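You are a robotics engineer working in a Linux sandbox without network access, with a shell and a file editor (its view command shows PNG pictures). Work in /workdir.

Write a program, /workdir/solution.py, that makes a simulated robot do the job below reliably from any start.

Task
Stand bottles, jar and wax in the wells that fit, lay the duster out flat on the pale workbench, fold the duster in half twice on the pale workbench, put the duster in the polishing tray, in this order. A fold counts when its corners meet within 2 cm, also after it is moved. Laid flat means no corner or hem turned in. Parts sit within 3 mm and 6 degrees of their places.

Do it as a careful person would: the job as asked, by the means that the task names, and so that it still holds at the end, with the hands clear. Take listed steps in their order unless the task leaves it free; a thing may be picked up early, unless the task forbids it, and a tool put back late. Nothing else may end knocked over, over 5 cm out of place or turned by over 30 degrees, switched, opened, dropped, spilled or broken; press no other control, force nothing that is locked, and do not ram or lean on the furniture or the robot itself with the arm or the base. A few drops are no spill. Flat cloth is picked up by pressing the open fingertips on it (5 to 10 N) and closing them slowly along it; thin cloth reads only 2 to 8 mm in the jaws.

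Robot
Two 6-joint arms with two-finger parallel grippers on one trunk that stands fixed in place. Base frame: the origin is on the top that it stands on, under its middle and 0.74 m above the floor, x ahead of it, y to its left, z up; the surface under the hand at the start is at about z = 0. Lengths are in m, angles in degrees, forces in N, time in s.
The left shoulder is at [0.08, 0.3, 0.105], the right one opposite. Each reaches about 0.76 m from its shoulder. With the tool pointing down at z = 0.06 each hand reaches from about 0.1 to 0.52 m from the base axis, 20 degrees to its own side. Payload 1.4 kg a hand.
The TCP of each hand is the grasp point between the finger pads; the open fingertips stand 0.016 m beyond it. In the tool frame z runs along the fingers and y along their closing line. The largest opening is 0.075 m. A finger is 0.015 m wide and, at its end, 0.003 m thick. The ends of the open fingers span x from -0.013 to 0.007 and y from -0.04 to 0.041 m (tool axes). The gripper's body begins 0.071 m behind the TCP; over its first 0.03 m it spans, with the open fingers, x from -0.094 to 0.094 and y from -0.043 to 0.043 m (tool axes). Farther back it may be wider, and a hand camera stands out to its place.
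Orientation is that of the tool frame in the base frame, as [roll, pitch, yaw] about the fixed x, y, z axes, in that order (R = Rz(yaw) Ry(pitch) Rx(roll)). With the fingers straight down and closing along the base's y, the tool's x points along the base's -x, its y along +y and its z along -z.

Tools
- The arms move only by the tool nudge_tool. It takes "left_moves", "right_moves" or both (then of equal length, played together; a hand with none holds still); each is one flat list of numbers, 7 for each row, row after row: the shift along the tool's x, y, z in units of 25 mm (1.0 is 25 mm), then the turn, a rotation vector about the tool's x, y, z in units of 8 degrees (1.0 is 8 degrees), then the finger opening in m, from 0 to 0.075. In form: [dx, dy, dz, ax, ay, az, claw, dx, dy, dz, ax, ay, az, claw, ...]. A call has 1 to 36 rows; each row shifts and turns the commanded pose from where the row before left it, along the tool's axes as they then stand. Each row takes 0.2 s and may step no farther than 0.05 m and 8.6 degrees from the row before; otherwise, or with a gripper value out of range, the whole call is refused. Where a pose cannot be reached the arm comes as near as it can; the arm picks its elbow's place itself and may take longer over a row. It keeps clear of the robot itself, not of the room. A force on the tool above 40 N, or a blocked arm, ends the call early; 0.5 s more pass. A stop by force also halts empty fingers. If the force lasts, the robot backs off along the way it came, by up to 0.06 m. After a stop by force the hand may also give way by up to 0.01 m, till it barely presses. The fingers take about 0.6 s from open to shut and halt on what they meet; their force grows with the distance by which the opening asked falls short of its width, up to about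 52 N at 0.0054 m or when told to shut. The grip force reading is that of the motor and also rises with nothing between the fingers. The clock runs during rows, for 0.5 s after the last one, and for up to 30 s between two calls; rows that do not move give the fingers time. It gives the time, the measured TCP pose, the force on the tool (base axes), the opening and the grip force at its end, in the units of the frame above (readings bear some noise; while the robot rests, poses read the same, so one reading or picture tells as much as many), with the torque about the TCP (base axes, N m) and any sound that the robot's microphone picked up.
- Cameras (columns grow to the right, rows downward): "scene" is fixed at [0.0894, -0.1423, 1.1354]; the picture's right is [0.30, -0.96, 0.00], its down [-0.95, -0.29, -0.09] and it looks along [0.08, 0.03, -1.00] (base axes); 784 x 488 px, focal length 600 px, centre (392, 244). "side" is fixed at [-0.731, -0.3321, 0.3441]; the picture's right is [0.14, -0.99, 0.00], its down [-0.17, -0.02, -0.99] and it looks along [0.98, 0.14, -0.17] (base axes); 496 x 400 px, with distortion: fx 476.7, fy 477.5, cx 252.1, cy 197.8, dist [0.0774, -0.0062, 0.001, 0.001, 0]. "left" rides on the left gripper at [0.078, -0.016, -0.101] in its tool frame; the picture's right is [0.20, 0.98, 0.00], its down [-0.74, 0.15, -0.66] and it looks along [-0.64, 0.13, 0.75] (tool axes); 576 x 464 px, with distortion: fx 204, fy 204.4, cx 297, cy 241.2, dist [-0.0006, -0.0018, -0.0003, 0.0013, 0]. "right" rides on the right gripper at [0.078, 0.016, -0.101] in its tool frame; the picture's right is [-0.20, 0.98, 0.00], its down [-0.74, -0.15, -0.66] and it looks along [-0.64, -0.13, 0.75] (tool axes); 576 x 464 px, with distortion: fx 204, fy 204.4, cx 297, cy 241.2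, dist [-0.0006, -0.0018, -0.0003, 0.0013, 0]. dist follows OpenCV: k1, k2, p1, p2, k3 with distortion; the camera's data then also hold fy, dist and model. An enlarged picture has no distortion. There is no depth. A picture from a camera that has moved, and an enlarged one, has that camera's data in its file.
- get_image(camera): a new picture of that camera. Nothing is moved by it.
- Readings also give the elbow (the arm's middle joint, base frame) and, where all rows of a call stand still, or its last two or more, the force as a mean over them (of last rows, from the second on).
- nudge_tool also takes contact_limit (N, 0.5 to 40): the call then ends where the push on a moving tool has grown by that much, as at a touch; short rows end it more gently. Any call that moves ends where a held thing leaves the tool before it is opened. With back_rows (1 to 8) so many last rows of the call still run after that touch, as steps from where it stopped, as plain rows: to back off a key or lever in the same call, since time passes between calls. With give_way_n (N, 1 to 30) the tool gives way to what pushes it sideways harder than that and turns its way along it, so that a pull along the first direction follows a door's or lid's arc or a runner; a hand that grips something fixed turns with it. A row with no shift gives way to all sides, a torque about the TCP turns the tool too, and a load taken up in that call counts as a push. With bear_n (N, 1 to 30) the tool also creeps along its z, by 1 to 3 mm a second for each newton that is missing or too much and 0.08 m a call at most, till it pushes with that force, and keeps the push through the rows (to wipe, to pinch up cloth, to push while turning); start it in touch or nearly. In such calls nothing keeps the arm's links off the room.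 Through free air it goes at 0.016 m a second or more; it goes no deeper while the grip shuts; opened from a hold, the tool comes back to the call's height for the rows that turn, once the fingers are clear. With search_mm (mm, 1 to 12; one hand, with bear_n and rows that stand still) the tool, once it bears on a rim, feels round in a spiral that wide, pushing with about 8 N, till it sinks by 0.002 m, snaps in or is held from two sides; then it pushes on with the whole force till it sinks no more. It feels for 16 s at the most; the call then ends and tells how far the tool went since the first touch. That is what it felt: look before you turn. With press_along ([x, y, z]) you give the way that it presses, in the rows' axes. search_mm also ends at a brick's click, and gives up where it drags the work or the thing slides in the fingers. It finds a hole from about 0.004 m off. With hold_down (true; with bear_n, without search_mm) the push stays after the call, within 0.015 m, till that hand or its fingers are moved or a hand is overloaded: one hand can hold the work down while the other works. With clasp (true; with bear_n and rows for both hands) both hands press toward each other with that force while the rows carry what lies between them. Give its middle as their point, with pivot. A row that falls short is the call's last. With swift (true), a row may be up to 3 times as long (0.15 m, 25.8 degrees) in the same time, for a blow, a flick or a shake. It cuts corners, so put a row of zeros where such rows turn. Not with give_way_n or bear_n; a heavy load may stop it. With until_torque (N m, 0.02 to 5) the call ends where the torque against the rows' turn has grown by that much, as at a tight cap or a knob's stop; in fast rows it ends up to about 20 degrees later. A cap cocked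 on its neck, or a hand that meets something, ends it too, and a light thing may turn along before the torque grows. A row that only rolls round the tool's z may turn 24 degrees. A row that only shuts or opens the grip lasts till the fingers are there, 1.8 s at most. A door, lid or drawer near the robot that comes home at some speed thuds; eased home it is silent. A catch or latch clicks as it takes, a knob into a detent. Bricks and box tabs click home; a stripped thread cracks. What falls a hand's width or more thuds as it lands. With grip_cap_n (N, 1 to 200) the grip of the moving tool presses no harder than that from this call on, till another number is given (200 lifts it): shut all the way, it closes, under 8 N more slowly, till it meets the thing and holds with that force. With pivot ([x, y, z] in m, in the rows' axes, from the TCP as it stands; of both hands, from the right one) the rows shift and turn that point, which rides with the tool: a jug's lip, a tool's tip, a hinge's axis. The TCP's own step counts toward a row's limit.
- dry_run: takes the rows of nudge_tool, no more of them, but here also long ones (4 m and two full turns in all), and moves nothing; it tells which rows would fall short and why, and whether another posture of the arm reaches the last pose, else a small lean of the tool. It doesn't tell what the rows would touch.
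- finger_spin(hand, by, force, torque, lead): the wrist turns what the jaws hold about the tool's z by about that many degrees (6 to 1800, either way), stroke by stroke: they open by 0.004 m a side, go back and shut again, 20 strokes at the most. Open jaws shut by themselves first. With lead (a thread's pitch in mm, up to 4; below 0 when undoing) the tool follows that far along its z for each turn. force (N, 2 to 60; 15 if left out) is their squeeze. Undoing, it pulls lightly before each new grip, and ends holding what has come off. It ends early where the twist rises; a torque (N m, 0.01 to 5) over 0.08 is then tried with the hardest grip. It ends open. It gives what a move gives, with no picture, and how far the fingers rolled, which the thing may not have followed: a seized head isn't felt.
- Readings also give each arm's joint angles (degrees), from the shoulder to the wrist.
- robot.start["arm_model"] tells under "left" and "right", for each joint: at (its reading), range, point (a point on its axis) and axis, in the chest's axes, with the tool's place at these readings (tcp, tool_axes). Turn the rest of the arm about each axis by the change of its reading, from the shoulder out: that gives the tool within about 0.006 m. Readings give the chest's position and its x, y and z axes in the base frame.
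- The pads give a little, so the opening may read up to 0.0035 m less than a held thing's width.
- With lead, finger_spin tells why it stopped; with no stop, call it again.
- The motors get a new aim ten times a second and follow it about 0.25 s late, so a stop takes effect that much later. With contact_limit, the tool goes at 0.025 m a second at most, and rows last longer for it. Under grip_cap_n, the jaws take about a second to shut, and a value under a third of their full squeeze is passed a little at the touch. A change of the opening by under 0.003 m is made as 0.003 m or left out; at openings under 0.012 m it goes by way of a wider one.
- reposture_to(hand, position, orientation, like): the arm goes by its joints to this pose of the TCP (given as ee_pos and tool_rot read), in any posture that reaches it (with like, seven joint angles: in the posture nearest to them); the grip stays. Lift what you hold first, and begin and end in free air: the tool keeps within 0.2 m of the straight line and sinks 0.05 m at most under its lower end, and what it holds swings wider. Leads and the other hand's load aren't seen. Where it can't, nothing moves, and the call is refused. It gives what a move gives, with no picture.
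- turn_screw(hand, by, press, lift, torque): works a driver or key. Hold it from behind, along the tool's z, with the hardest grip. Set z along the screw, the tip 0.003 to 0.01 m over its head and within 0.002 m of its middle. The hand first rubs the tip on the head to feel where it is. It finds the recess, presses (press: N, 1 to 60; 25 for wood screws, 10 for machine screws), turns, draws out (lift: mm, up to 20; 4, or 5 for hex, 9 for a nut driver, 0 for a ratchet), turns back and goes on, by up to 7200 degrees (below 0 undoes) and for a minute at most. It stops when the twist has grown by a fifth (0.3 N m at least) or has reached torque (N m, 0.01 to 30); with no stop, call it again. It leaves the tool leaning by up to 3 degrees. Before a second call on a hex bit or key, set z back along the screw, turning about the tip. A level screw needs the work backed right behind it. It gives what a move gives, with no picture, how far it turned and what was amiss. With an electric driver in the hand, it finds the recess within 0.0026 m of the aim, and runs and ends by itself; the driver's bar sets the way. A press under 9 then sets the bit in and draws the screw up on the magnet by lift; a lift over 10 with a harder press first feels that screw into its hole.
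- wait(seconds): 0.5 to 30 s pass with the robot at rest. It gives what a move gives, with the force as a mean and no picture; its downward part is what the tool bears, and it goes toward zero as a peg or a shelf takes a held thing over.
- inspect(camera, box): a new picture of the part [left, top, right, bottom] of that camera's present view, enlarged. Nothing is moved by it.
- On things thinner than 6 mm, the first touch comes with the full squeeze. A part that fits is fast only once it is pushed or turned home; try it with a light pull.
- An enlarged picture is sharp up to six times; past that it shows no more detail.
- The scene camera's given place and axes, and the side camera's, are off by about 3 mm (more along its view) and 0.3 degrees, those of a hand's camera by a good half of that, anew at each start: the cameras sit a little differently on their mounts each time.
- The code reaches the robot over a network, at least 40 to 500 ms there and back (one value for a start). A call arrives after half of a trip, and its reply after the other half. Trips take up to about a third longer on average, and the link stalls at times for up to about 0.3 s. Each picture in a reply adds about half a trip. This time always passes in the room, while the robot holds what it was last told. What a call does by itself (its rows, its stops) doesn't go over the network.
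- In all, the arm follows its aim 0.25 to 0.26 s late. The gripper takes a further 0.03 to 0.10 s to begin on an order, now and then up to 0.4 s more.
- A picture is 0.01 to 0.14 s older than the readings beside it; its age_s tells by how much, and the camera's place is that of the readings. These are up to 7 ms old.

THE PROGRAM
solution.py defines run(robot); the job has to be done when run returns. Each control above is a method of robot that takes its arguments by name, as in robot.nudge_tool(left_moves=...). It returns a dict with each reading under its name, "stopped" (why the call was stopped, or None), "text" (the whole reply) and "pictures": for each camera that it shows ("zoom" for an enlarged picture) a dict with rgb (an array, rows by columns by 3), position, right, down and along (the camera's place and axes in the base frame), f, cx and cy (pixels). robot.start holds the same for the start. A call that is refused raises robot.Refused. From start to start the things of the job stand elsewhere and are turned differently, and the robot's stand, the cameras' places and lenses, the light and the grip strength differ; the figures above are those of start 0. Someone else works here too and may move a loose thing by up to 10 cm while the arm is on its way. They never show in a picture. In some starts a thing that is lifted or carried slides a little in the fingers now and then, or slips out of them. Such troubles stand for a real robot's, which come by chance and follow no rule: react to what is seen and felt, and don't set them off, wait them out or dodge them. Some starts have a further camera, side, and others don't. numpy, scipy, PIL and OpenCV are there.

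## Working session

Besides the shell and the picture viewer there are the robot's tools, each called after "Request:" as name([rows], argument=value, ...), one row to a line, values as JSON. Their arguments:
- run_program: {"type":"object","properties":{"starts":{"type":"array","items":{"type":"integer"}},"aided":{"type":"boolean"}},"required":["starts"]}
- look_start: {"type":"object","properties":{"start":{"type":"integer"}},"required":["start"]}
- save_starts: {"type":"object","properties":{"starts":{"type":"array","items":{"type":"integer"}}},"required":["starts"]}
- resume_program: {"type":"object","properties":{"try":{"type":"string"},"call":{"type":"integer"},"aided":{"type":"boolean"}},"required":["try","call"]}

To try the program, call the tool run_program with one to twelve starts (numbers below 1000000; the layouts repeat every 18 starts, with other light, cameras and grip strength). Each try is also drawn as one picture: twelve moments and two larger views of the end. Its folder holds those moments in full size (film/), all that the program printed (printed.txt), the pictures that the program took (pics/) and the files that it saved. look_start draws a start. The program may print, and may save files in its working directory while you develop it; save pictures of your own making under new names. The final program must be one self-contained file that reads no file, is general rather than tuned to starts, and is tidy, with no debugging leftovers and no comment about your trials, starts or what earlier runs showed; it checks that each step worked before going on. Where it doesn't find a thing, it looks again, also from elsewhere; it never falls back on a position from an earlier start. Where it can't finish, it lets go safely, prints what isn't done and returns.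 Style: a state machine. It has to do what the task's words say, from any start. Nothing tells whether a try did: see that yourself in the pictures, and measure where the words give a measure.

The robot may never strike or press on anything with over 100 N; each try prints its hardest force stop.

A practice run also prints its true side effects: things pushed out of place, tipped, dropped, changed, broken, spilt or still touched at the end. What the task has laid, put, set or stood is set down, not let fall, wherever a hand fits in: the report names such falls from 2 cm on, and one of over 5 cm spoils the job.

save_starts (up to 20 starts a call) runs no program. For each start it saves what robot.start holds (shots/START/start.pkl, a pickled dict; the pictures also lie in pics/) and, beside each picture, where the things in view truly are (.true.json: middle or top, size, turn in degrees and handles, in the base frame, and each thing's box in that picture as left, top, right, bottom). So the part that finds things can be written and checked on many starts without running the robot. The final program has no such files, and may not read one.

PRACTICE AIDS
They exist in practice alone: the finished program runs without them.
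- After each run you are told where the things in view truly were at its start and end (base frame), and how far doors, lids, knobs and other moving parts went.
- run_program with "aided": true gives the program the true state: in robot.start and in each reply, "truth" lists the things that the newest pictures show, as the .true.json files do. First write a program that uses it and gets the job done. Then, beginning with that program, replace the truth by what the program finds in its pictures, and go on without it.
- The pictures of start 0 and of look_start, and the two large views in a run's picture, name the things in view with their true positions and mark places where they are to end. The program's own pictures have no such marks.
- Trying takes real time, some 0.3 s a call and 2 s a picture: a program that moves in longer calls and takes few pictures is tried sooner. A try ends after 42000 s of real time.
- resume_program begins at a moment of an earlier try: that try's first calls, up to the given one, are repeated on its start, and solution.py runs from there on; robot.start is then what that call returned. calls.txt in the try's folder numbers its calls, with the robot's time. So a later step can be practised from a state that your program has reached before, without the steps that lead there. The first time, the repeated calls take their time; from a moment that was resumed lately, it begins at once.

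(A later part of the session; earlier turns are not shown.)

```bash
cd /workdir && cat parts/80_spread.py parts/60_cloth.py
```

```text
# --------------------------------------------------------- spreading the duster

PINCH, TAUT, NEAR_HEM, HANGING = 0.05, 0.37, 0.145, (0.43, 0.42)


def bar(middle, z, span, yaws, turn=0.0, leans=(0, 0)):
    """A station for both hands, a span apart on a line that is turned from the y axis."""
    return [vec(middle + side * span / 2 * toward(90 + turn), z, yaw + turn, lean)
            for side, yaw, lean in zip((1, -1), yaws, leans)]


class Pair:
    """Two pinches and the way on which they lift the cloth until it hangs across the robot's front."""

    def __init__(self, pinches, turn, centre_y):
        self.pinches, self.turn, self.centre_y = pinches, turn, centre_y
        self.yaws = [pinch.yaw - turn for pinch in pinches]
        line = pinches[0].end - pinches[1].end
        self.span = np.linalg.norm(line) - 0.004
        middle, goal, slant = pinches[1].end + line / 2, vec(0.37, centre_y), wrap(heading(line) - 90)
        self.lift = [bar(middle + (goal - middle) * t, 0.06 + 0.2 * t, self.span, [y + (turn - slant) * (1 - t) for y in self.yaws],
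                         slant * (1 - t), [pinch.lean * (1 - t) for pinch in pinches]) for t in np.linspace(0, 1, 5)]

    def at(self, x, z):
        return bar(vec(x, self.centre_y), z, self.span, self.yaws)


class Spreader:
    """Gets the duster flat by lifting it again and again by two tips of its outline and laying it out."""

    def __init__(self, hands):
        self.hands, self.room, self.rig = hands, hands.room, hands.rig
        self.random = np.random.default_rng(0)
        self.centre_y = 0.03 * self.room.open_side
        self.laid_outward, self.wiped = False, []

    def tip_pinches(self, arm, outline, tip, turn):
        """The pinches that an arm can make at a tip, each with its cost."""
        options = []
        for yaw, cost in ((-90, 0), (-45, 0.5), (0, 0.7), (45, 1.2)):
            yaw = turn + arm.side * yaw
            spot, closing = outline.spot(tip, yaw, PINCH), toward(yaw + 90)
            if spot is not None:
                drift = PINCH / 2 * np.clip(2 * closing @ toward(tip.inward), -1, 1) * closing
                options += [(cost + abs(pinch.lean) / 30 + dist(spot, tip.place) / 0.02, pinch)
                            for pinch in self.hands.pinches(arm, spot, yaw, PINCH, drift)]
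        return options

    def plan_pair(self, outline, stretch):
        """The best way for the two hands to take a stretch by its ends, or None."""
        hands, options = self.hands, []
        for tips in (stretch.ends, stretch.ends[::-1]):
            turn = wrap(heading(tips[0].place - tips[1].place) - 90)
            if abs(turn) < 110:
                choices = [self.tip_pinches(arm, outline, tip, turn) for arm, tip in zip(self.rig.arms, tips)]
                cost = abs(turn) / 45 + 2 * (outline.share > 0.8) * (stretch.outward @ toward(turn) > 0)
                options += [(a + b + cost, turn, left, right) for (a, left), (b, right) in itertools.product(*choices)]
        options = (option for option in sorted(options, key=lambda option: option[0]) if hands.apart(option[2:]))
        for _, turn, *pinches in itertools.islice(options, 4):
            pair = Pair(pinches, turn, self.centre_y)
            try:
                hands.course(self.rig.arms, [[vec(p.end, 0.01, p.yaw, p.lean) for p in pinches], *pair.lift,
                                             *(pair.at(*station) for station in (HANGING, *self.inward_way(), (0.24, 0.03)))])
                return pair
            except Setback:
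                continue
        return None

    def corner_wipe(self, outline):
        """The stroke that skims outward over a curled corner of the otherwise flat duster, or None."""
        sheet = Sheet(outline)
        if outline.share < 0.92 or sheet.side_gap > 0.015 or sheet.corner_gaps.max() > 0.032:
            return None
        for corner, gap in zip(sheet.corners, sheet.corner_gaps):
            if gap > 0.008 and sum(dist(corner, place) < 0.04 for place in self.wiped) < 2:
                arm, out, run = self.rig.arms[int(corner[1] < sheet.middle[1])], unit(corner - sheet.middle), 0.035 + 2 * gap
                strokes = [pinch for turn in (0, 45, -45, 90, -90) for pinch in self.hands.pinches(
                    arm, corner - (run + 0.006) * out, arm.bearing(corner) + turn, 0.0, run * out)]
                if strokes:
                    return min(strokes, key=lambda stroke: abs(stroke.lean))
        return None

    def wipe(self, stroke):
        """Skim a fingertip along the stroke, just above the cloth, and press down at its end."""
        self.wiped.append(stroke.end)
        self.hands.come_down([stroke])
        stroke.arm.settle(*stroke.pose(0.006))
        stroke.arm.follow([stroke.pose(0.006, 1)], step=0.006)
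        self.hands.press([stroke], [1] * 8, None, 3)
        self.rig.rise([stroke.arm], 0.04)

    def step(self, outline):
        """Wipe a curled corner flat, or else lift and lay the duster once, in the way that promises most."""
        def merit(stretch):
            return stretch.merit - 2 * self.laid_outward * stretch.outward[0] + self.random.normal(0, 0.2)

        stroke = self.corner_wipe(outline)
        if stroke:
            return self.wipe(stroke)
        self.wiped = []
        for stretch in sorted(outline.stretches(), key=merit, reverse=True)[:10]:
            pair = self.plan_pair(outline, stretch)
            if pair:
                self.laid_outward = False
                flipped = stretch.outward @ toward(pair.turn) > 0
                self.hands.take(pair.pinches)
                self.hang(pair)
                if flipped and outline.share > 0.7 and pair.span > 0.28:
                    return self.lay_outward(pair)
                return self.lay_inward(pair, not flipped and pair.span > 0.26)
        self.laid_outward = False
        return self.toss(outline)

    def hang(self, pair):
        """Lift the cloth, draw it taut between the hands, and shake it out."""
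        hands, arms = self.hands, self.rig.arms
        hands.carry(arms, [*pair.lift, pair.at(*HANGING)])
        reached = pair.span
        while reached > pair.span - 0.015 and pair.span < TAUT:
            pair.span += 0.025
            hands.carry(arms, [pair.at(*HANGING)])
            reached = dist(arms[0].tip(), arms[1].tip())
        pair.span = min(reached + 0.004, TAUT)
        hands.carry(arms, [pair.at(*HANGING)])
        hands.shake(arms, 3)

    def lay_outward(self, pair):
        """Lay the cloth away from the robot, which leaves its free hem flat and near."""
        end = min(self.room.front - 0.04, 0.56)
        stations = (0.29, 0.36), (0.28, 0.325), (0.42, 0.25), (end, 0.1), (end, 0.02)
        self.hands.carry(self.rig.arms, [pair.at(*station) for station in stations])
        self.hands.let_go(self.rig.arms)
        self.laid_outward = True

    def inward_way(self):
        """Stations (x, z) on which the cloth comes toward the robot over the bench's edge, if there is one."""
        front = self.room.front
        if front > 0.64:
            return (0.63, 0.36), (0.63, 0.325), (0.42, 0.21)
        return (front + 0.06, 0.35), (front + 0.07, 0.2), (front - 0.05, 0.1), (front - 0.15, 0.06)

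    def lay_inward(self, pair, gently):
        """Draw the cloth toward the robot, which opens what is folded under."""
        hands, arms, end = self.hands, self.rig.arms, NEAR_HEM + PINCH + 0.008
        hands.carry(arms, [pair.at(*station) for station in (*self.inward_way(), (end + 0.07, 0.045))])
        landing = gently and hands.together(*(
            hands.pinches(arm, at[:2] - drift, at[3], PINCH, drift) for arm, at, pinch in zip(arms, pair.at(end, 0), pair.pinches)
            for drift in [(rot_z(-pair.turn) @ pinch.drift)[:2]]))
        if landing:
            self.land(landing)
        else:
            hands.carry(arms, [pair.at(end, 0.015)])
            hands.let_go(arms)

    def land(self, pinches):
        """Set held corners down so that they point the right way, unroll them, and draw the hem straight."""
        rig, arms = self.rig, self.rig.arms

        def pose(pinch, back, z, tilt):
            poses = ((vec(pinch.end + [back, 0], z) - R @ FINGERTIP, R) for R in (rot_y(t) @ pinch.R for t in range(tilt, -1, -4)))
            return next((pose for pose in poses if slack(pinch.arm.joints_for(*pose)) > 2), pinch.pose(z, 1))

        stations = (0.022, 0.035, 28), (0.012, 0.01, 28), (0, 0.007, 0)
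        self.hands.run(arms, lines(arms, [[pose(pinch, *station) for pinch in pinches] for station in stations], 0.01, 5))
        self.hands.undo(pinches)
        rig.follow(arms, [[(p + [-0.015, arm.side * 0.008, 0], R) for arm in arms for p, R in [arm.aimed()]]], step=0.005,
                   bear_n=5, press_along=downward(pinches))
        rig.rise(arms, 0.04)
        overhang = NEAR_HEM + SIDE + 0.008 - self.room.front
        if overhang > 0.004:
            self.draw_in(vec(-overhang, -0.4 * overhang * self.room.open_side))

    def draw_in(self, way):
        """Slide the flat cloth toward the robot, where the bench is too short for it."""
        both = self.hands.together(*(
            [pinch for yaw in (0, -45, -90) for pinch in self.hands.pinches(
                arm, vec(NEAR_HEM + 0.05, self.centre_y + arm.side * 0.12), arm.side * yaw, 0.04, way)] for arm in self.rig.arms))
        if both:
            self.hands.push(both)

    def toss(self, outline):
        """Lift the duster with one hand, shake it out, and lay it down between the arms."""
        hands, side = self.hands, 1 if outline.middle[1] > -0.1 * self.room.open_side else -1
        arm = self.rig.arms[side < 0]
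        room_for_fingers = np.minimum(outline.depth[outline.mask], 0.03) + np.minimum(self.room.grid.read(self.room.clutter_gap, outline.cells), 0.1) / 3
        merits = room_for_fingers + self.random.uniform(0, 0.006, len(outline.cells))
        pinches = (pinch for spot in outline.cells[np.argsort(-merits)[:4000:40]] for turn in (0, 45, -45, 90, -90)
                   for pinch in hands.pinches(arm, spot, arm.bearing(spot) + turn, 0.06))
        pinch = next(pinches, None)
        if pinch is None:
            raise Setback("no place on the duster is within reach")
        hands.take([pinch])
        roll, start = pinch.yaw - arm.bearing(pinch.spot), pinch.spot
        raised = arm.axis[:2] + max(arm.radius(start), 0.3) * toward(arm.bearing(start))

        def station(place, z):
            return [vec(place, z, arm.bearing(place) + roll, 0)]

        swing = [arm.axis[:2] + 0.42 * toward(angle) for angle in np.linspace(arm.bearing(start), -50 * side, 5)]
        hands.carry([arm], [[vec(start, 0.12, pinch.yaw, pinch.lean)], station(raised, 0.33), *(station(place, 0.55) for place in swing)])
        hands.shake([arm], 3)
        hands.carry([arm], [station(vec(0.33, self.centre_y + y * side), z) for y, z in ((-0.12, 0.5), (-0.11, 0.3), (0.14, 0.03))])
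        hands.let_go([arm])



# ------------------------------------------------------------ seeing the duster

SIDE = 0.356


class Tip:
    """A pointed place of the duster's outline, with the directions of its two flanks."""

    def __init__(self, index, place, rays):
        self.index, self.place, self.rays = index, place, rays
        self.inward = heading(rays[0] + rays[1])
        self.angle = abs(wrap(heading(rays[0]) - heading(rays[1])))


class Stretch:
    """A fairly straight part of the outline between two tips, and how well it lies along the weave."""

    def __init__(self, ends, outward, bulge, along_weave):
        self.ends, self.outward, self.bulge, self.along_weave = ends, outward, bulge, along_weave
        self.length = dist(ends[0].place, ends[1].place)
        self.middle = (ends[0].place + ends[1].place) / 2
        self.merit = (min(self.length, 0.34) / 0.1 + 2 * along_weave - bulge / 0.02
                      - sum(abs(tip.angle - 90) for tip in ends) / 60 - max(self.length - 0.37, 0) / 0.03)


class Outline:
    """The duster as one picture shows it, laid out on the bench."""

    def __init__(self, cam, grid, searched, blocked, level=0.003):
        self.grid, places = grid, grid.places()
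        self.rgb, seen = grid.picture(cam, level)
        self.seen = seen & (sample(blocked, project(cam, np.dstack([places, 0 * seen]))) == 0)
        cloth = (yellower_than_wood(self.rgb, self.seen) > 0.23) & seen & searched
        labels, _ = ndimage.label(ndimage.binary_opening(cloth, iterations=2))
        self.mask = ndimage.binary_fill_holes(labels == 1 + np.argmax(np.bincount(labels.ravel(), minlength=2)[1:]))
        self.share = self.mask.sum() * grid.cell ** 2 / SIDE ** 2
        if self.share < 0.015:
            raise Setback("the duster is not to be seen")
        contour = max(cv2.findContours(self.mask.astype(np.uint8), cv2.RETR_EXTERNAL, cv2.CHAIN_APPROX_NONE)[0], key=len)
        self.rim = grid.place(contour[:, 0, ::-1])
        self.cells = places[self.mask]
        self.middle = self.cells.mean(0)
        self.depth = ndimage.distance_transform_edt(self.mask) * grid.cell
        self.in_view = grid.read(ndimage.binary_erosion(self.seen, iterations=int(0.008 / grid.cell)), self.rim)

    def tips(self):
        """The outline's pointed places that lie in plain view."""
        disc = np.hypot(*(np.indices((41, 41)) - 20)) * self.grid.cell < 0.025
        angles = 360 * self.grid.read(cv2.filter2D(self.mask.astype(np.float32), -1, disc / disc.sum()), self.rim) - 8
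        tips = []
        for k in np.flatnonzero((angles == ndimage.minimum_filter1d(angles, 31, mode="wrap")) & (angles < 145) & self.in_view):
            flanks = [self.rim[(k + way * np.arange(5, 28)) % len(self.rim)] for way in (1, -1)]
            middles = [flank.mean(0) for flank in flanks]
            rays = [np.linalg.svd(flank - middle)[2][0] for flank, middle in zip(flanks, middles)]
            rays = [ray * np.sign(ray @ (middle - self.rim[k])) for ray, middle in zip(rays, middles)]
            apex = middles[0] + rays[0] * np.linalg.lstsq(np.transpose(rays), middles[1] - middles[0], rcond=None)[0][0]
            if all(dist(self.rim[k], tip.place) > 0.015 for tip in tips):
                tips.append(Tip(k, apex if dist(apex, self.rim[k]) < 0.007 else self.rim[k], rays))
        return tips

    def weave(self):
        """For each cell, the strength of the red check line through it times e to the 4i(its heading)."""
        red = tints(self.rgb, 1.2)[1]
        xx, xy, yy = (cv2.Sobel(red, cv2.CV_32F, 2 - k, k, ksize=5) for k in (2, 1, 0))
        bend = (xx - yy + 2j * xy)[self.mask]
        strength = np.minimum(abs(bend), np.maximum(-(xx + yy)[self.mask], 0)) * (self.depth[self.mask] > 0.006)
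        return np.maximum(strength - 2 * np.median(abs(bend)), 0) * np.exp(2j * np.angle(bend))

    def stretches(self):
        weave, found = self.weave(), []
        for a, b in itertools.permutations(self.tips(), 2):
            along, length = unit(b.place - a.place), dist(a.place, b.place)
            across = np.array([-along[1], along[0]])
            bulge = abs((np.roll(self.rim, -a.index, 0)[:(b.index - a.index) % len(self.rim) + 1] - a.place) @ across).max()
            if length > 0.11 and bulge < 0.06:
                run, depth = ((self.cells - a.place) @ np.column_stack([along, across])).T
                lines = weave[(run > 0) & (run < length) & (abs(depth) < 0.06)]
                match = (lines.sum() * np.exp(-4j * np.radians(heading(along)))).real / (abs(lines).sum() + 1e-9)
                found.append(Stretch((a, b), across * np.sign((a.place - self.middle) @ across), bulge, match))
        return found

    def on_check_line(self, place, along):
        """The place moved sideways onto the red line that runs near it for some way along a direction."""
        offsets, across = np.arange(-0.014, 0.0141, 0.0005), toward(heading(along) + 90)
        places = place + offsets[:, None, None] * across + np.linspace(-0.005, 0.025, 15)[:, None] * along
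        redness = sample(tints(self.rgb, 0.8)[1], self.grid.index(places)[..., ::-1] + 0.5).mean(1)
        return place + offsets[redness.argmax()] * across

    def edge_from(self, place, inward):
        """Where the cloth begins on a line through a place near its edge."""
        line = place + np.arange(-0.02, 0.03, 0.001)[:, None] * inward
        return line[self.grid.read(self.mask, line).argmax()]

    def spot(self, tip, yaw, width):
        """The place nearest to a tip where both open fingers come down on cloth, or None."""
        near = self.cells[np.linalg.norm(self.cells - tip.place, axis=1) < 0.06]
        soles = np.array([side * width / 2 * toward(yaw + 90) + end * 0.005 * toward(yaw) for side in (-1, 1) for end in (-1, 1)])
        near = near[self.grid.read(self.depth, near[:, None] + soles).min(1) > 0.008]
        return near[np.linalg.norm(near - tip.place, axis=1).argmin()] if len(near) else None


class Sheet:
    """The four-sided figure that fits an outline best, and how far the outline strays from it."""

    def __init__(self, outline):
        rim = outline.rim
        centre, self.size, turn = cv2.minAreaRect(rim.astype(np.float32))
        corners = cv2.boxPoints((centre, self.size, turn)).astype(float)
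        for _ in range(2):
            sides = []
            for a, b in zip(corners, np.roll(corners, -1, 0)):
                run, off = (rim - a) @ unit(b - a) / dist(a, b), (rim - a) @ toward(heading(b - a) + 90)
                near = rim[(run > 0.08) & (run < 0.92) & (abs(off) < 0.04)]
                line = cv2.fitLine((1000 * (near if len(near) > 10 else np.array([a, b]))).astype(np.float32), cv2.DIST_L1, 0, 0.01, 0.01)
                dx, dy, x, y = line.ravel()
                sides.append(vec(-dy, dx, (dy * x - dx * y) / 1000))
            crossings = np.cross(np.roll(sides, 1, 0), sides)
            corners = crossings[:, :2] / crossings[:, 2:]
        self.corners, following = corners, np.roll(corners, -1, 0)
        self.lengths = np.linalg.norm(following - corners, axis=1)
        self.midpoints = (corners + following) / 2
        border = corners + (following - corners) * np.linspace(0, 1, 100)[:, None, None]
        gaps = np.linalg.norm(border[:, :, None] - rim, axis=3)
        self.stray = max(gaps.min((0, 1)).max(), gaps.min(2).max())
        self.corner_gaps, self.side_gap = gaps[0].min(1), gaps[17:83].min(2).max()
        self.whole, self.middle = outline.in_view.all(), corners.mean(0)

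    def ends(self, way):
        """The midpoints of the two opposite sides that lie hindmost and foremost in a direction."""
        k = np.argmin(self.midpoints @ way)
        return self.midpoints[k], self.midpoints[k - 2]

    def fits(self, long, short, under, over, stray):
        """Whether it is a rectangle of these sides, within so much under and over, and the outline keeps to it."""
        excess = np.sort(self.lengths) - [short, short, long, long]
        return bool(self.whole and excess.min() > -under and excess.max() < over and self.stray < stray)


def outline_in(room, cam, low, high, cell=0.0015, level=0.003):
    """The outline of the duster within a rectangle of the bench, or None."""
    grid = Grid(low, high, cell)
    cells = np.dstack([grid.places(), np.full(grid.shape, level)]).reshape(-1, 3)
    behind = [hidden_by(cells, cam["position"], t.foot, t.radius + 0.007, t.height + 0.004) for t in room.tray.containers]
    searched = ((cells[:, 0] < room.front + 0.04) & ~np.any(behind, 0)).reshape(grid.shape)
    blocked = room.arm_mask(cam) if cam["position"][2] > OVERHEAD else finger_mask(cam["rgb"])
    try:
        return Outline(cam, grid, searched, blocked, level)
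    except Setback:
        return None


def search_duster(room):
    """The duster's rough outline, sought over all the bench: from above, past the arms, then with the hand cameras."""
    rig, bench = room.rig, ((-0.1, -0.9), (0.75, 0.9), 0.004, 0.015)

    def views():
        yield rig.picture("scene")
        room.clear_view(np.vstack([patch((0.1, y - 0.15), (0.45, y + 0.15)) for y in (-0.55, 0.55)]))
        yield rig.picture("scene")
        for y, arm in itertools.product((0.55, 0.1), rig.arms):
            yield look_at(room, arm, patch((0.1, arm.side * y - 0.15), (0.45, arm.side * y + 0.15)))

    for cam in views():
        outline = outline_in(room, cam, *bench)
        if outline:
            return outline
    raise Setback("the duster is not to be seen")


def see_duster(room, low, high, level=0.003):
    """The duster's outline, from an enlarged picture of where it should lie, or else of where it is found."""
    rig, low, high, points = room.rig, vec(low), vec(high), patch(low, high)
    for _ in range(3):
        room.clear_view(points)
        cam = rig.close_up("scene", rig.scene, patch(low - 0.03, high + 0.03))
        room.survey(cam)
        outline = outline_in(room, cam, low - 0.03, high + 0.03, level=level)
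        if outline and outline.in_view.all():
            return outline
        rim = (outline or search_duster(room)).rim
        low, high = rim.min(0) - 0.04, rim.max(0) + 0.04
        points = np.column_stack([rim + 0.15 * (rim - rim.mean(0)), np.zeros(len(rim))])[::len(rim) // 60 + 1]
        if outline and not in_picture(rig.scene, project(rig.scene, points)).all():
            break
    arm = rig.arms[0 if rim[:, 1].mean() > 0 else 1]
    other = outline_in(room, look_at(room, arm, patch(low, high)), low - 0.03, high + 0.03, level=level)
    if other and (other.in_view.all() or not outline):
        return other
    if not outline:
        raise Setback("the duster is not to be seen")
    return outline
```

```bash
cd /workdir && cat parts/10_base.py parts/20_arm.py
```

```text
"""Stand four containers in their wells, spread and fold a duster, and put it in the tray."""
import contextlib
import functools
import itertools

import cv2
import numpy as np
from scipy import ndimage
from scipy.optimize import least_squares

# ------------------------------------------------------------------ geometry

UP = np.array([0.0, 0.0, 1.0])


class Setback(Exception):
    """A step did not work out; the state machine decides what follows."""


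def vec(*parts):
    return np.hstack(parts).astype(float)


def unit(v):
    v = np.asarray(v, float)
    return v / (np.linalg.norm(v) + 1e-12)


def dist(a, b):
    return float(np.linalg.norm(np.asarray(a, float) - b))


def wrap(angle, period=360.0):
    return (angle + period / 2) % period - period / 2


def heading(v):
    return float(np.degrees(np.arctan2(v[1], v[0])))


def toward(angle):
    return np.array([np.cos(np.radians(angle)), np.sin(np.radians(angle))])


def rot_x(angle):
    c, s = np.cos(np.radians(angle)), np.sin(np.radians(angle))
    return np.array([[1, 0, 0], [0, c, -s], [0, s, c]])


def rot_y(angle):
    c, s = np.cos(np.radians(angle)), np.sin(np.radians(angle))
    return np.array([[c, 0, s], [0, 1, 0], [-s, 0, c]])


def rot_z(angle):
    c, s = np.cos(np.radians(angle)), np.sin(np.radians(angle))
    return np.array([[c, -s, 0], [s, c, 0], [0, 0, 1]])


def rot(vector):
    """Rotation matrix of a rotation vector in degrees."""
    return cv2.Rodrigues(np.radians(np.asarray(vector, float)))[0]


def rotvec(R):
    """Rotation vector of a rotation matrix, in degrees."""
    axis = np.array([R[2, 1] - R[1, 2], R[0, 2] - R[2, 0], R[1, 0] - R[0, 1]]) / 2
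    sine = np.linalg.norm(axis)
    return axis * np.degrees(np.arctan2(sine, (np.trace(R) - 1) / 2)) / max(sine, 1e-12)


def upright(yaw):
    """Tool pointing straight down, its camera looking along the heading yaw."""
    return rot_z(yaw) @ np.diag([-1.0, 1.0, -1.0])


def leaning(yaw, lean, lean_heading):
    """As upright, with the fingertips swung out by lean toward lean_heading."""
    return rot_z(lean_heading) @ rot_y(-lean) @ upright(yaw - lean_heading)


def attitude(yaw, lean):
    """Tool axes for a yaw and a lean about the closing line, which keeps the two fingertips level."""
    return leaning(yaw, lean, yaw)


def patch(low, high, count=7):
    """Points spread over a rectangle of the bench."""
    return np.array([vec(x, y, 0) for x in np.linspace(low[0], high[0], count) for y in np.linspace(low[1], high[1], count)])


# ------------------------------------------------------------------- cameras

def project(cam, points):
    d = np.asarray(points, float) - cam["position"]
    z = np.maximum(d @ cam["along"], 1e-4)
    x, y = d @ cam["right"] / z, d @ cam["down"] / z
    if cam.get("dist") is not None:
        k1, k2, p1, p2, k3 = cam["dist"]
        xs, ys = np.clip(x, -2, 2), np.clip(y, -2, 2)
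        r2 = xs * xs + ys * ys
        gain = 1 + r2 * (k1 + r2 * (k2 + r2 * k3))
        x, y = (x * gain + 2 * p1 * xs * ys + p2 * (r2 + 2 * xs * xs),
                y * gain + p1 * (r2 + 2 * ys * ys) + 2 * p2 * xs * ys)
    return np.stack([cam["f"] * x + cam["cx"], cam.get("fy", cam["f"]) * y + cam["cy"]], -1)


def in_picture(cam, pixels, border=0):
    rows, cols = cam["rgb"].shape[:2]
    return ((pixels > border) & (pixels < [cols - border, rows - border])).all(-1)


def sample(image, pixels):
    """Image values at pixel places given in an array of any shape."""
    shape = pixels.shape[:-1]
    flat = (pixels.reshape(-1, 2) - 0.5).astype(np.float32)
    count = len(flat)
    flat = np.vstack([flat, np.zeros((1000 - count % 1000, 2), np.float32)]).reshape(-1, 1000, 2)
    values = cv2.remap(image, flat[..., 0], flat[..., 1], cv2.INTER_LINEAR, borderMode=cv2.BORDER_REPLICATE)
    return values.reshape(-1, *image.shape[2:])[:count].reshape(*shape, *image.shape[2:])


def carried(cam, R, shift):
    """The camera after the rigid motion x -> R x + shift."""
    return dict(cam, position=R @ cam["position"] + shift,
                right=R @ cam["right"], down=R @ cam["down"], along=R @ cam["along"])


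def nudged(cam, change, pivot):
    """The camera shifted (mm) and turned (degrees) about a pivot."""
    R = rot(change[3:])
    return carried(cam, R, pivot - R @ pivot + change[:3] / 1000)


class Grid:
    """A top-down raster of part of the bench; rows run along x, columns along y."""

    def __init__(self, low, high, cell):
        self.low, self.cell = np.array(low, float), cell
        self.shape = tuple(np.ceil((np.array(high) - low) / cell).astype(int))

    def places(self):
        return self.place(np.moveaxis(np.indices(self.shape), 0, -1))

    def place(self, index):
        return self.low + np.asarray(index) * self.cell

    def index(self, place):
        return (np.asarray(place)[..., :2] - self.low) / self.cell

    def read(self, raster, place):
        i = np.clip(np.rint(self.index(place)).astype(int), 0, np.array(self.shape) - 1)
        return raster[i[..., 0], i[..., 1]]

    def picture(self, cam, z=0.0):
        """The camera's picture laid on the plane z, and which cells it covers."""
        points = np.dstack([self.places(), np.full(self.shape, z)])
        pixels = project(cam, points)
        shrink = self.cell * cam["f"] / max(cam["position"][2], 0.1)
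        rgb = cv2.GaussianBlur(cam["rgb"], (0, 0), 0.4 * shrink) if shrink > 1.5 else cam["rgb"]
        return sample(rgb, pixels), in_picture(cam, pixels, 1)


# ---------------------------------------------------------------------- arms

UPPER_ARM, FOREARM, FOREARM_BEND, WRIST = 0.264, 0.2523, 13.76, 0.0738
WRIST_TO_TCP = np.array([0.044, 0.0, 0.1667])
FINGERTIP = np.array([-0.003, 0.0, 0.016])
JOINT_LOW = np.array([-140.0, -80.0, 26.0, -83.0, -80.0, -113.0])
JOINT_HIGH = np.array([140.0, 112.0, 168.0, 83.0, 80.0, 113.0])
OPEN = 0.075
# Spread of the errors that an arm is calibrated for: joint zeros (degrees), base shift (mm),
# base tilt (degrees), elbow sag (degrees per metre of lever), camera mount (mm, degrees).
ERROR_SPREAD = vec([0.4, 0.5, 1.0, 3, 2.5, 3], [10, 8, 3], [0.25, 0.25], [2.0], [1.7] * 3, [0.2] * 3)


def chain(axis, q):
    """TCP, tool axes and the places of shoulder, elbow, wrist and hand for joint angles q."""
    turn = rot_z(q[0])
    shoulder = axis + 0.02 * turn[:, 0]
    elbow = shoulder + UPPER_ARM * turn @ rot_y(q[1])[:, 2]
    wrist = elbow + FOREARM * turn @ rot_y(q[1] + q[2] - FOREARM_BEND)[:, 2]
    pitch = turn @ rot_y(q[1] + q[2] + q[3])
    hand = wrist + WRIST * pitch[:, 2]
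    R = pitch @ rot_x(q[4]) @ rot_z(q[5])
    return hand + R @ WRIST_TO_TCP, R, (shoulder, elbow, wrist, hand)


def solve_chain(axis, p, R):
    """Joint angles for a pose; where it is too far, the elbow's angle lies beyond its limit."""
    hand = p - R @ WRIST_TO_TCP - axis
    yaw = heading(hand)
    local = rot_z(-yaw) @ R
    swing = np.degrees(np.arcsin(np.clip(-local[1, 2], -1, 1)))
    pitch = wrap(heading([local[2, 2], local[0, 2]]) - 120) + 120
    roll = heading((rot_x(-swing) @ rot_y(-pitch) @ local)[:, 0])
    out, up = vec(np.hypot(hand[0], hand[1]) - 0.02, hand[2]) - WRIST * toward(pitch)[::-1]
    cosine = (out ** 2 + up ** 2 - UPPER_ARM ** 2 - FOREARM ** 2) / (2 * UPPER_ARM * FOREARM)
    bend = np.degrees(np.arccos(np.clip(cosine, -1, 1))) - 200 * max(cosine - 1, 0)
    shoulder = heading([up, out]) - heading(vec(UPPER_ARM, 0) + FOREARM * toward(bend))
    return vec(yaw, shoulder, bend + FOREARM_BEND, pitch - shoulder - bend - FOREARM_BEND, swing, roll)


def slack(q):
    """Degrees that the nearest joint has left to its limit."""
    return float(min((q - JOINT_LOW).min(), (JOINT_HIGH - q).min()))


class Arm:
    """One arm, commanded in true poses; its calibration turns them into motor poses."""

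    def __init__(self, rig, name):
        self.rig, self.name = rig, name
        self.side = 1 if name == "left" else -1
        self.axis = np.array([0.06, 0.3 * self.side, 0.105])
        self.errors = np.zeros(len(ERROR_SPREAD))
        self.sightings = []
        self.calibrated = self.holding = self.fell_short = False
        self.attitude = 0.0, 0.0
        self.width = min(self.reading("width"), OPEN)
        self.aim = p, R = self.motor_pose()
        self.camera = carried(rig.reply["pictures"][name], R.T, -R.T @ p)
        self.rest = None, None

    def reading(self, what):
        return self.rig.reply[f"{self.name}_{what}"]

    def motor_pose(self):
        roll, pitch, yaw = self.reading("tool_rot")
        return vec(self.reading("ee_pos")), rot_z(yaw) @ rot_y(pitch) @ rot_x(roll)

    def motor_joints(self, pose=None):
        return solve_chain(self.axis, *(pose or self.motor_pose()))

    def bearing(self, place):
        return heading(np.asarray(place)[:2] - self.axis[:2])

    def radius(self, place):
        return dist(np.asarray(place)[:2], self.axis[:2])

    @staticmethod
    def joint_errors(q, errors):
        lever = FOREARM * np.sin(np.radians(q[1] + q[2] - FOREARM_BEND)) + 0.1 * np.sin(np.radians(q[1:4].sum()))
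        return errors[:6] + vec(0, 0, errors[11] * (lever - 0.25), 0, 0, 0)

    def true_pose(self, q, errors=None):
        errors = self.errors if errors is None else errors
        p, R, _ = chain(self.axis, q + self.joint_errors(q, errors))
        tilt = rot(vec(errors[9:11], 0))
        return self.axis + tilt @ (p - self.axis) + errors[6:9] / 1000, tilt @ R

    def joints_for(self, p, R):
        untilt = rot(vec(-self.errors[9:11], 0))
        q = solve_chain(self.axis, self.axis + untilt @ (p - self.errors[6:9] / 1000 - self.axis), untilt @ R)
        return q - self.joint_errors(q, self.errors)

    def pose(self):
        return self.true_pose(self.motor_joints())

    def aimed(self):
        return self.true_pose(self.motor_joints(self.aim))

    def tip(self):
        p, R = self.pose()
        return p + R @ FINGERTIP

    def raised(self, height):
        """The aimed pose with the fingertips higher, pitched outward if the arm needs that."""
        p, R = self.aimed()
        tip, across = p + R @ FINGERTIP + height * UP, vec(toward(self.bearing(p) - 90), 0)
        poses = [(tip - axes @ FINGERTIP, axes) for axes in (rot(across * pitch) @ R for pitch in range(0, 31, 2))]
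        return max(poses, key=lambda pose: min(slack(self.joints_for(*pose)), 2))

    def true_camera(self, cam, q, errors=None):
        """A picture of this hand's camera with the camera put where it truly was."""
        errors = self.errors if errors is None else errors
        p0, R0, _ = chain(self.axis, q)
        p, R = self.true_pose(q, errors)
        turn = R @ rot(errors[15:18]) @ R0.T
        offset = R0.T @ (cam["position"] - p0) + errors[12:15] / 1000
        return carried(cam, turn, p + R @ offset - turn @ cam["position"])

    def learn(self, cam, q, seen, covariance):
        """Add a measured place of the hand camera and fit the arm's errors to all so far."""
        bare = [{k: c[k] for k in ("position", "right", "down", "along")} for c in (cam, seen)]
        weight = np.linalg.inv(np.linalg.cholesky(covariance + np.diag([0.6] * 3 + [0.04] * 3)))
        self.sightings.append((bare[0], q, bare[1], weight))
        self.errors = least_squares(self.misfit, self.errors, loss="soft_l1", f_scale=2.0,
                                    x_scale=ERROR_SPREAD).x

    def misfit(self, errors):
        parts = [errors / ERROR_SPREAD]
        for cam, q, seen, weight in self.sightings:
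            model = self.true_camera(cam, q, errors)
            turn = sum(np.outer(model[k], seen[k]) for k in ("right", "down", "along"))
            parts.append(weight @ vec(1000 * (model["position"] - seen["position"]), rotvec(turn)))
        return np.concatenate(parts)

    def spheres(self, q, width):
        """Centres and radii of balls that enclose the arm; the fingers' ten come first."""
        p, R = self.true_pose(q)
        shoulder, elbow, wrist, hand = chain(self.axis, q)[2]
        crank = elbow + 0.06 * rot_z(q[0]) @ rot_y(q[1] + q[2] - 90)[:, 2]
        finger = [(-0.003, 0.002, 0.008, 0.008), (-0.012, 0.005, -0.012, 0.014), (-0.008, 0.01, -0.036, 0.015),
                  (-0.04, 0.01, -0.035, 0.016), (-0.078, 0.01, -0.05, 0.016)]
        balls = [(x, s * (width / 2 + y), z, r) for x, y, z, r in finger for s in (-1, 1)]
        balls += [(x, y, -0.08, 0.026) for x in (-0.02, -0.07) for y in (-0.02, 0.02)]
        balls += [(0.085, -0.016 * self.side, -0.105, 0.02), (0.035, 0, -0.115, 0.015), (-0.044, 0, -0.12, 0.035)]
        balls = np.array(balls)
        motor = hand - 0.066 * rot_z(q[0]) @ rot_y(q[1:4].sum())[:, 0]
        links = [motor, hand, wrist, elbow, crank]
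        links += [a + (b - a) * t for a, b in ((shoulder, elbow), (crank, wrist)) for t in (0.25, 0.5, 0.75)]
        return (np.vstack([p + balls[:, :3] @ R.T, links]),
                vec(balls[:, 3], 0.043, 0.045, 0.05, 0.055, 0.045, [0.04] * 6))

    def resting_spheres(self):
        if self.rest[0] is not self.aim:
            self.rest = self.aim, self.spheres(self.motor_joints(self.aim), OPEN)
        return self.rest[1]

    def sweep(self, q0, q1):
        """Joint angles, one set for each row, along a straight line in joint space."""
        poses = [chain(self.axis, q0 + (q1 - q0) * k / 8)[:2] for k in range(9)]
        longest = max(max(dist(a[0], b[0]) / 0.044, np.linalg.norm(rotvec(a[1].T @ b[1])) / 8)
                      for a, b in zip(poses, poses[1:]))
        count = int(max(1, np.ceil(8 * longest)))
        return [q0 + (q1 - q0) * k / count for k in range(1, count + 1)]

    def rows(self, path, widths):
        rows, (p0, R0) = [], self.aim
        for q, self.width in zip(path, widths):
            p1, R1, _ = chain(self.axis, q)
            rows += vec(R0.T @ (p1 - p0) / 0.025, rotvec(R0.T @ R1) / 8, self.width).tolist()
            p0, R0 = p1, R1
        return rows

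    def note_aim(self, path, options):
        """Keep track of the commanded pose, which a stop or a press leaves off the path's end."""
        text, (now, axes) = self.rig.reply["text"], self.motor_pose()
        p, R = chain(self.axis, path[-1])[:2]
        if "the measured one" in text:
            p, R = now, axes
        elif self.rig.reply["stopped"] or "search_mm" in options:
            p, R = now, min((chain(self.axis, q) for q in path), key=lambda pose: dist(pose[0], now))[1]
        elif "bear_n" in options:
            p = vec(p[:2], now[2])
        self.aim, self.fell_short = (p, R), f"{self.name} hand out of reach" in text and dist(p, now) > 0.015

    def play(self, path, width=None, **options):
        return self.rig.play([self], [path], width, **options)

    def follow(self, poses, **options):
        return self.rig.follow([self], [[pose] for pose in poses], **options)

    def shift(self, by, **options):
        return self.rig.shift([self], by, **options)

    def hold(self, width=None, rows=1, **options):
        return self.rig.hold([self], width, rows, **options)

    def settle(self, p, R):
        self.rig.settle([self], [(p, R)])


def lines(arms, stations, step, turn):
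    """For each arm the joint angles, row by row, along straight lines through its poses."""
    paths, last = [[] for _ in arms], [arm.aimed() for arm in arms]
    for poses in stations:
        moves = [(p1 - p0, rotvec(R0.T @ R1)) for (p0, R0), (p1, R1) in zip(last, poses)]
        count = int(np.ceil(max(max(np.linalg.norm(d) / step, np.linalg.norm(w) / turn, 1) for d, w in moves)))
        for arm, path, (p, R), (d, w) in zip(arms, paths, last, moves):
            path += [arm.joints_for(p + d * k / count, R @ rot(w * k / count)) for k in range(1, count + 1)]
        last = poses
    return paths


class Rig:
    """The robot's calls, with the last readings kept."""

    def __init__(self, robot):
        self.robot, self.reply = robot, robot.start
        self.scene = robot.start["pictures"]["scene"]
        self.arms = [Arm(self, "left"), Arm(self, "right")]

    def other(self, arm):
        return self.arms[arm is self.arms[0]]

    def play(self, arms, paths, width=None, **options):
        """Run joint paths of equal length together; gives why they were stopped, or None."""
        if any(min(map(slack, path)) < min(slack(arm.motor_joints(arm.aim)), 0) - 2 for arm, path in zip(arms, paths)):
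            raise Setback("a pose on the way is out of reach")
        widths = [np.broadcast_to(arm.width if width is None else width, len(paths[0])) for arm in arms]
        for first in range(0, len(paths[0]), 36):
            parts = [path[first:first + 36] for path in paths]
            moves = {f"{arm.name}_moves": arm.rows(part, w[first:]) for arm, part, w in zip(arms, parts, widths)}
            self.reply = self.robot.nudge_tool(**moves, **options)
            for arm, part in zip(arms, parts):
                arm.note_aim(part, options)
            if self.reply["stopped"]:
                return self.reply["stopped"]
        return "a hand fell short of its pose" if any(arm.fell_short for arm in arms) else None

    def follow(self, arms, stations, step=0.04, turn=7.5, **options):
        return self.play(arms, lines(arms, stations, step, turn), **options)

    def shift(self, arms, by, **options):
        return self.follow(arms, [[(p + by, R) for p, R in (arm.aimed() for arm in arms)]], **options)

    def rise(self, arms, height, **options):
        return self.follow(arms, [[arm.raised(height) for arm in arms]], step=0.015, **options)

    def hold(self, arms, width=None, rows=1, **options):
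        """Stand still, with a new opening if one is given."""
        return self.play(arms, [[arm.motor_joints(arm.aim)] * rows for arm in arms], width, **options)

    def settle(self, arms, poses, within=0.001):
        """Take out what the soft joints leave between the tools and their poses."""
        for _ in range(3):
            if all(dist(p, now) < within and np.linalg.norm(rotvec(axes.T @ R)) < 700 * within
                   for (p, R), (now, axes) in zip(poses, (arm.pose() for arm in arms))):
                break
            for arm in arms:
                arm.aim = arm.motor_pose()
            if self.follow(arms, [poses]):
                break

    def picture(self, camera):
        return self.robot.get_image(camera=camera)["pictures"][camera]

    def close_up(self, camera, view, points, pad=4):
        """An enlarged picture of the part of a view that holds the points."""
        size = np.array(view["rgb"].shape[1::-1])
        pixels = project(view, points)
        low = np.clip(pixels.min(0) - pad, 0, size - 24)
        high = np.clip(pixels.max(0) + pad, low + 24, size)
        return self.robot.inspect(camera=camera, box=[int(v) for v in (*low, *high)])["pictures"]["zoom"]
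```

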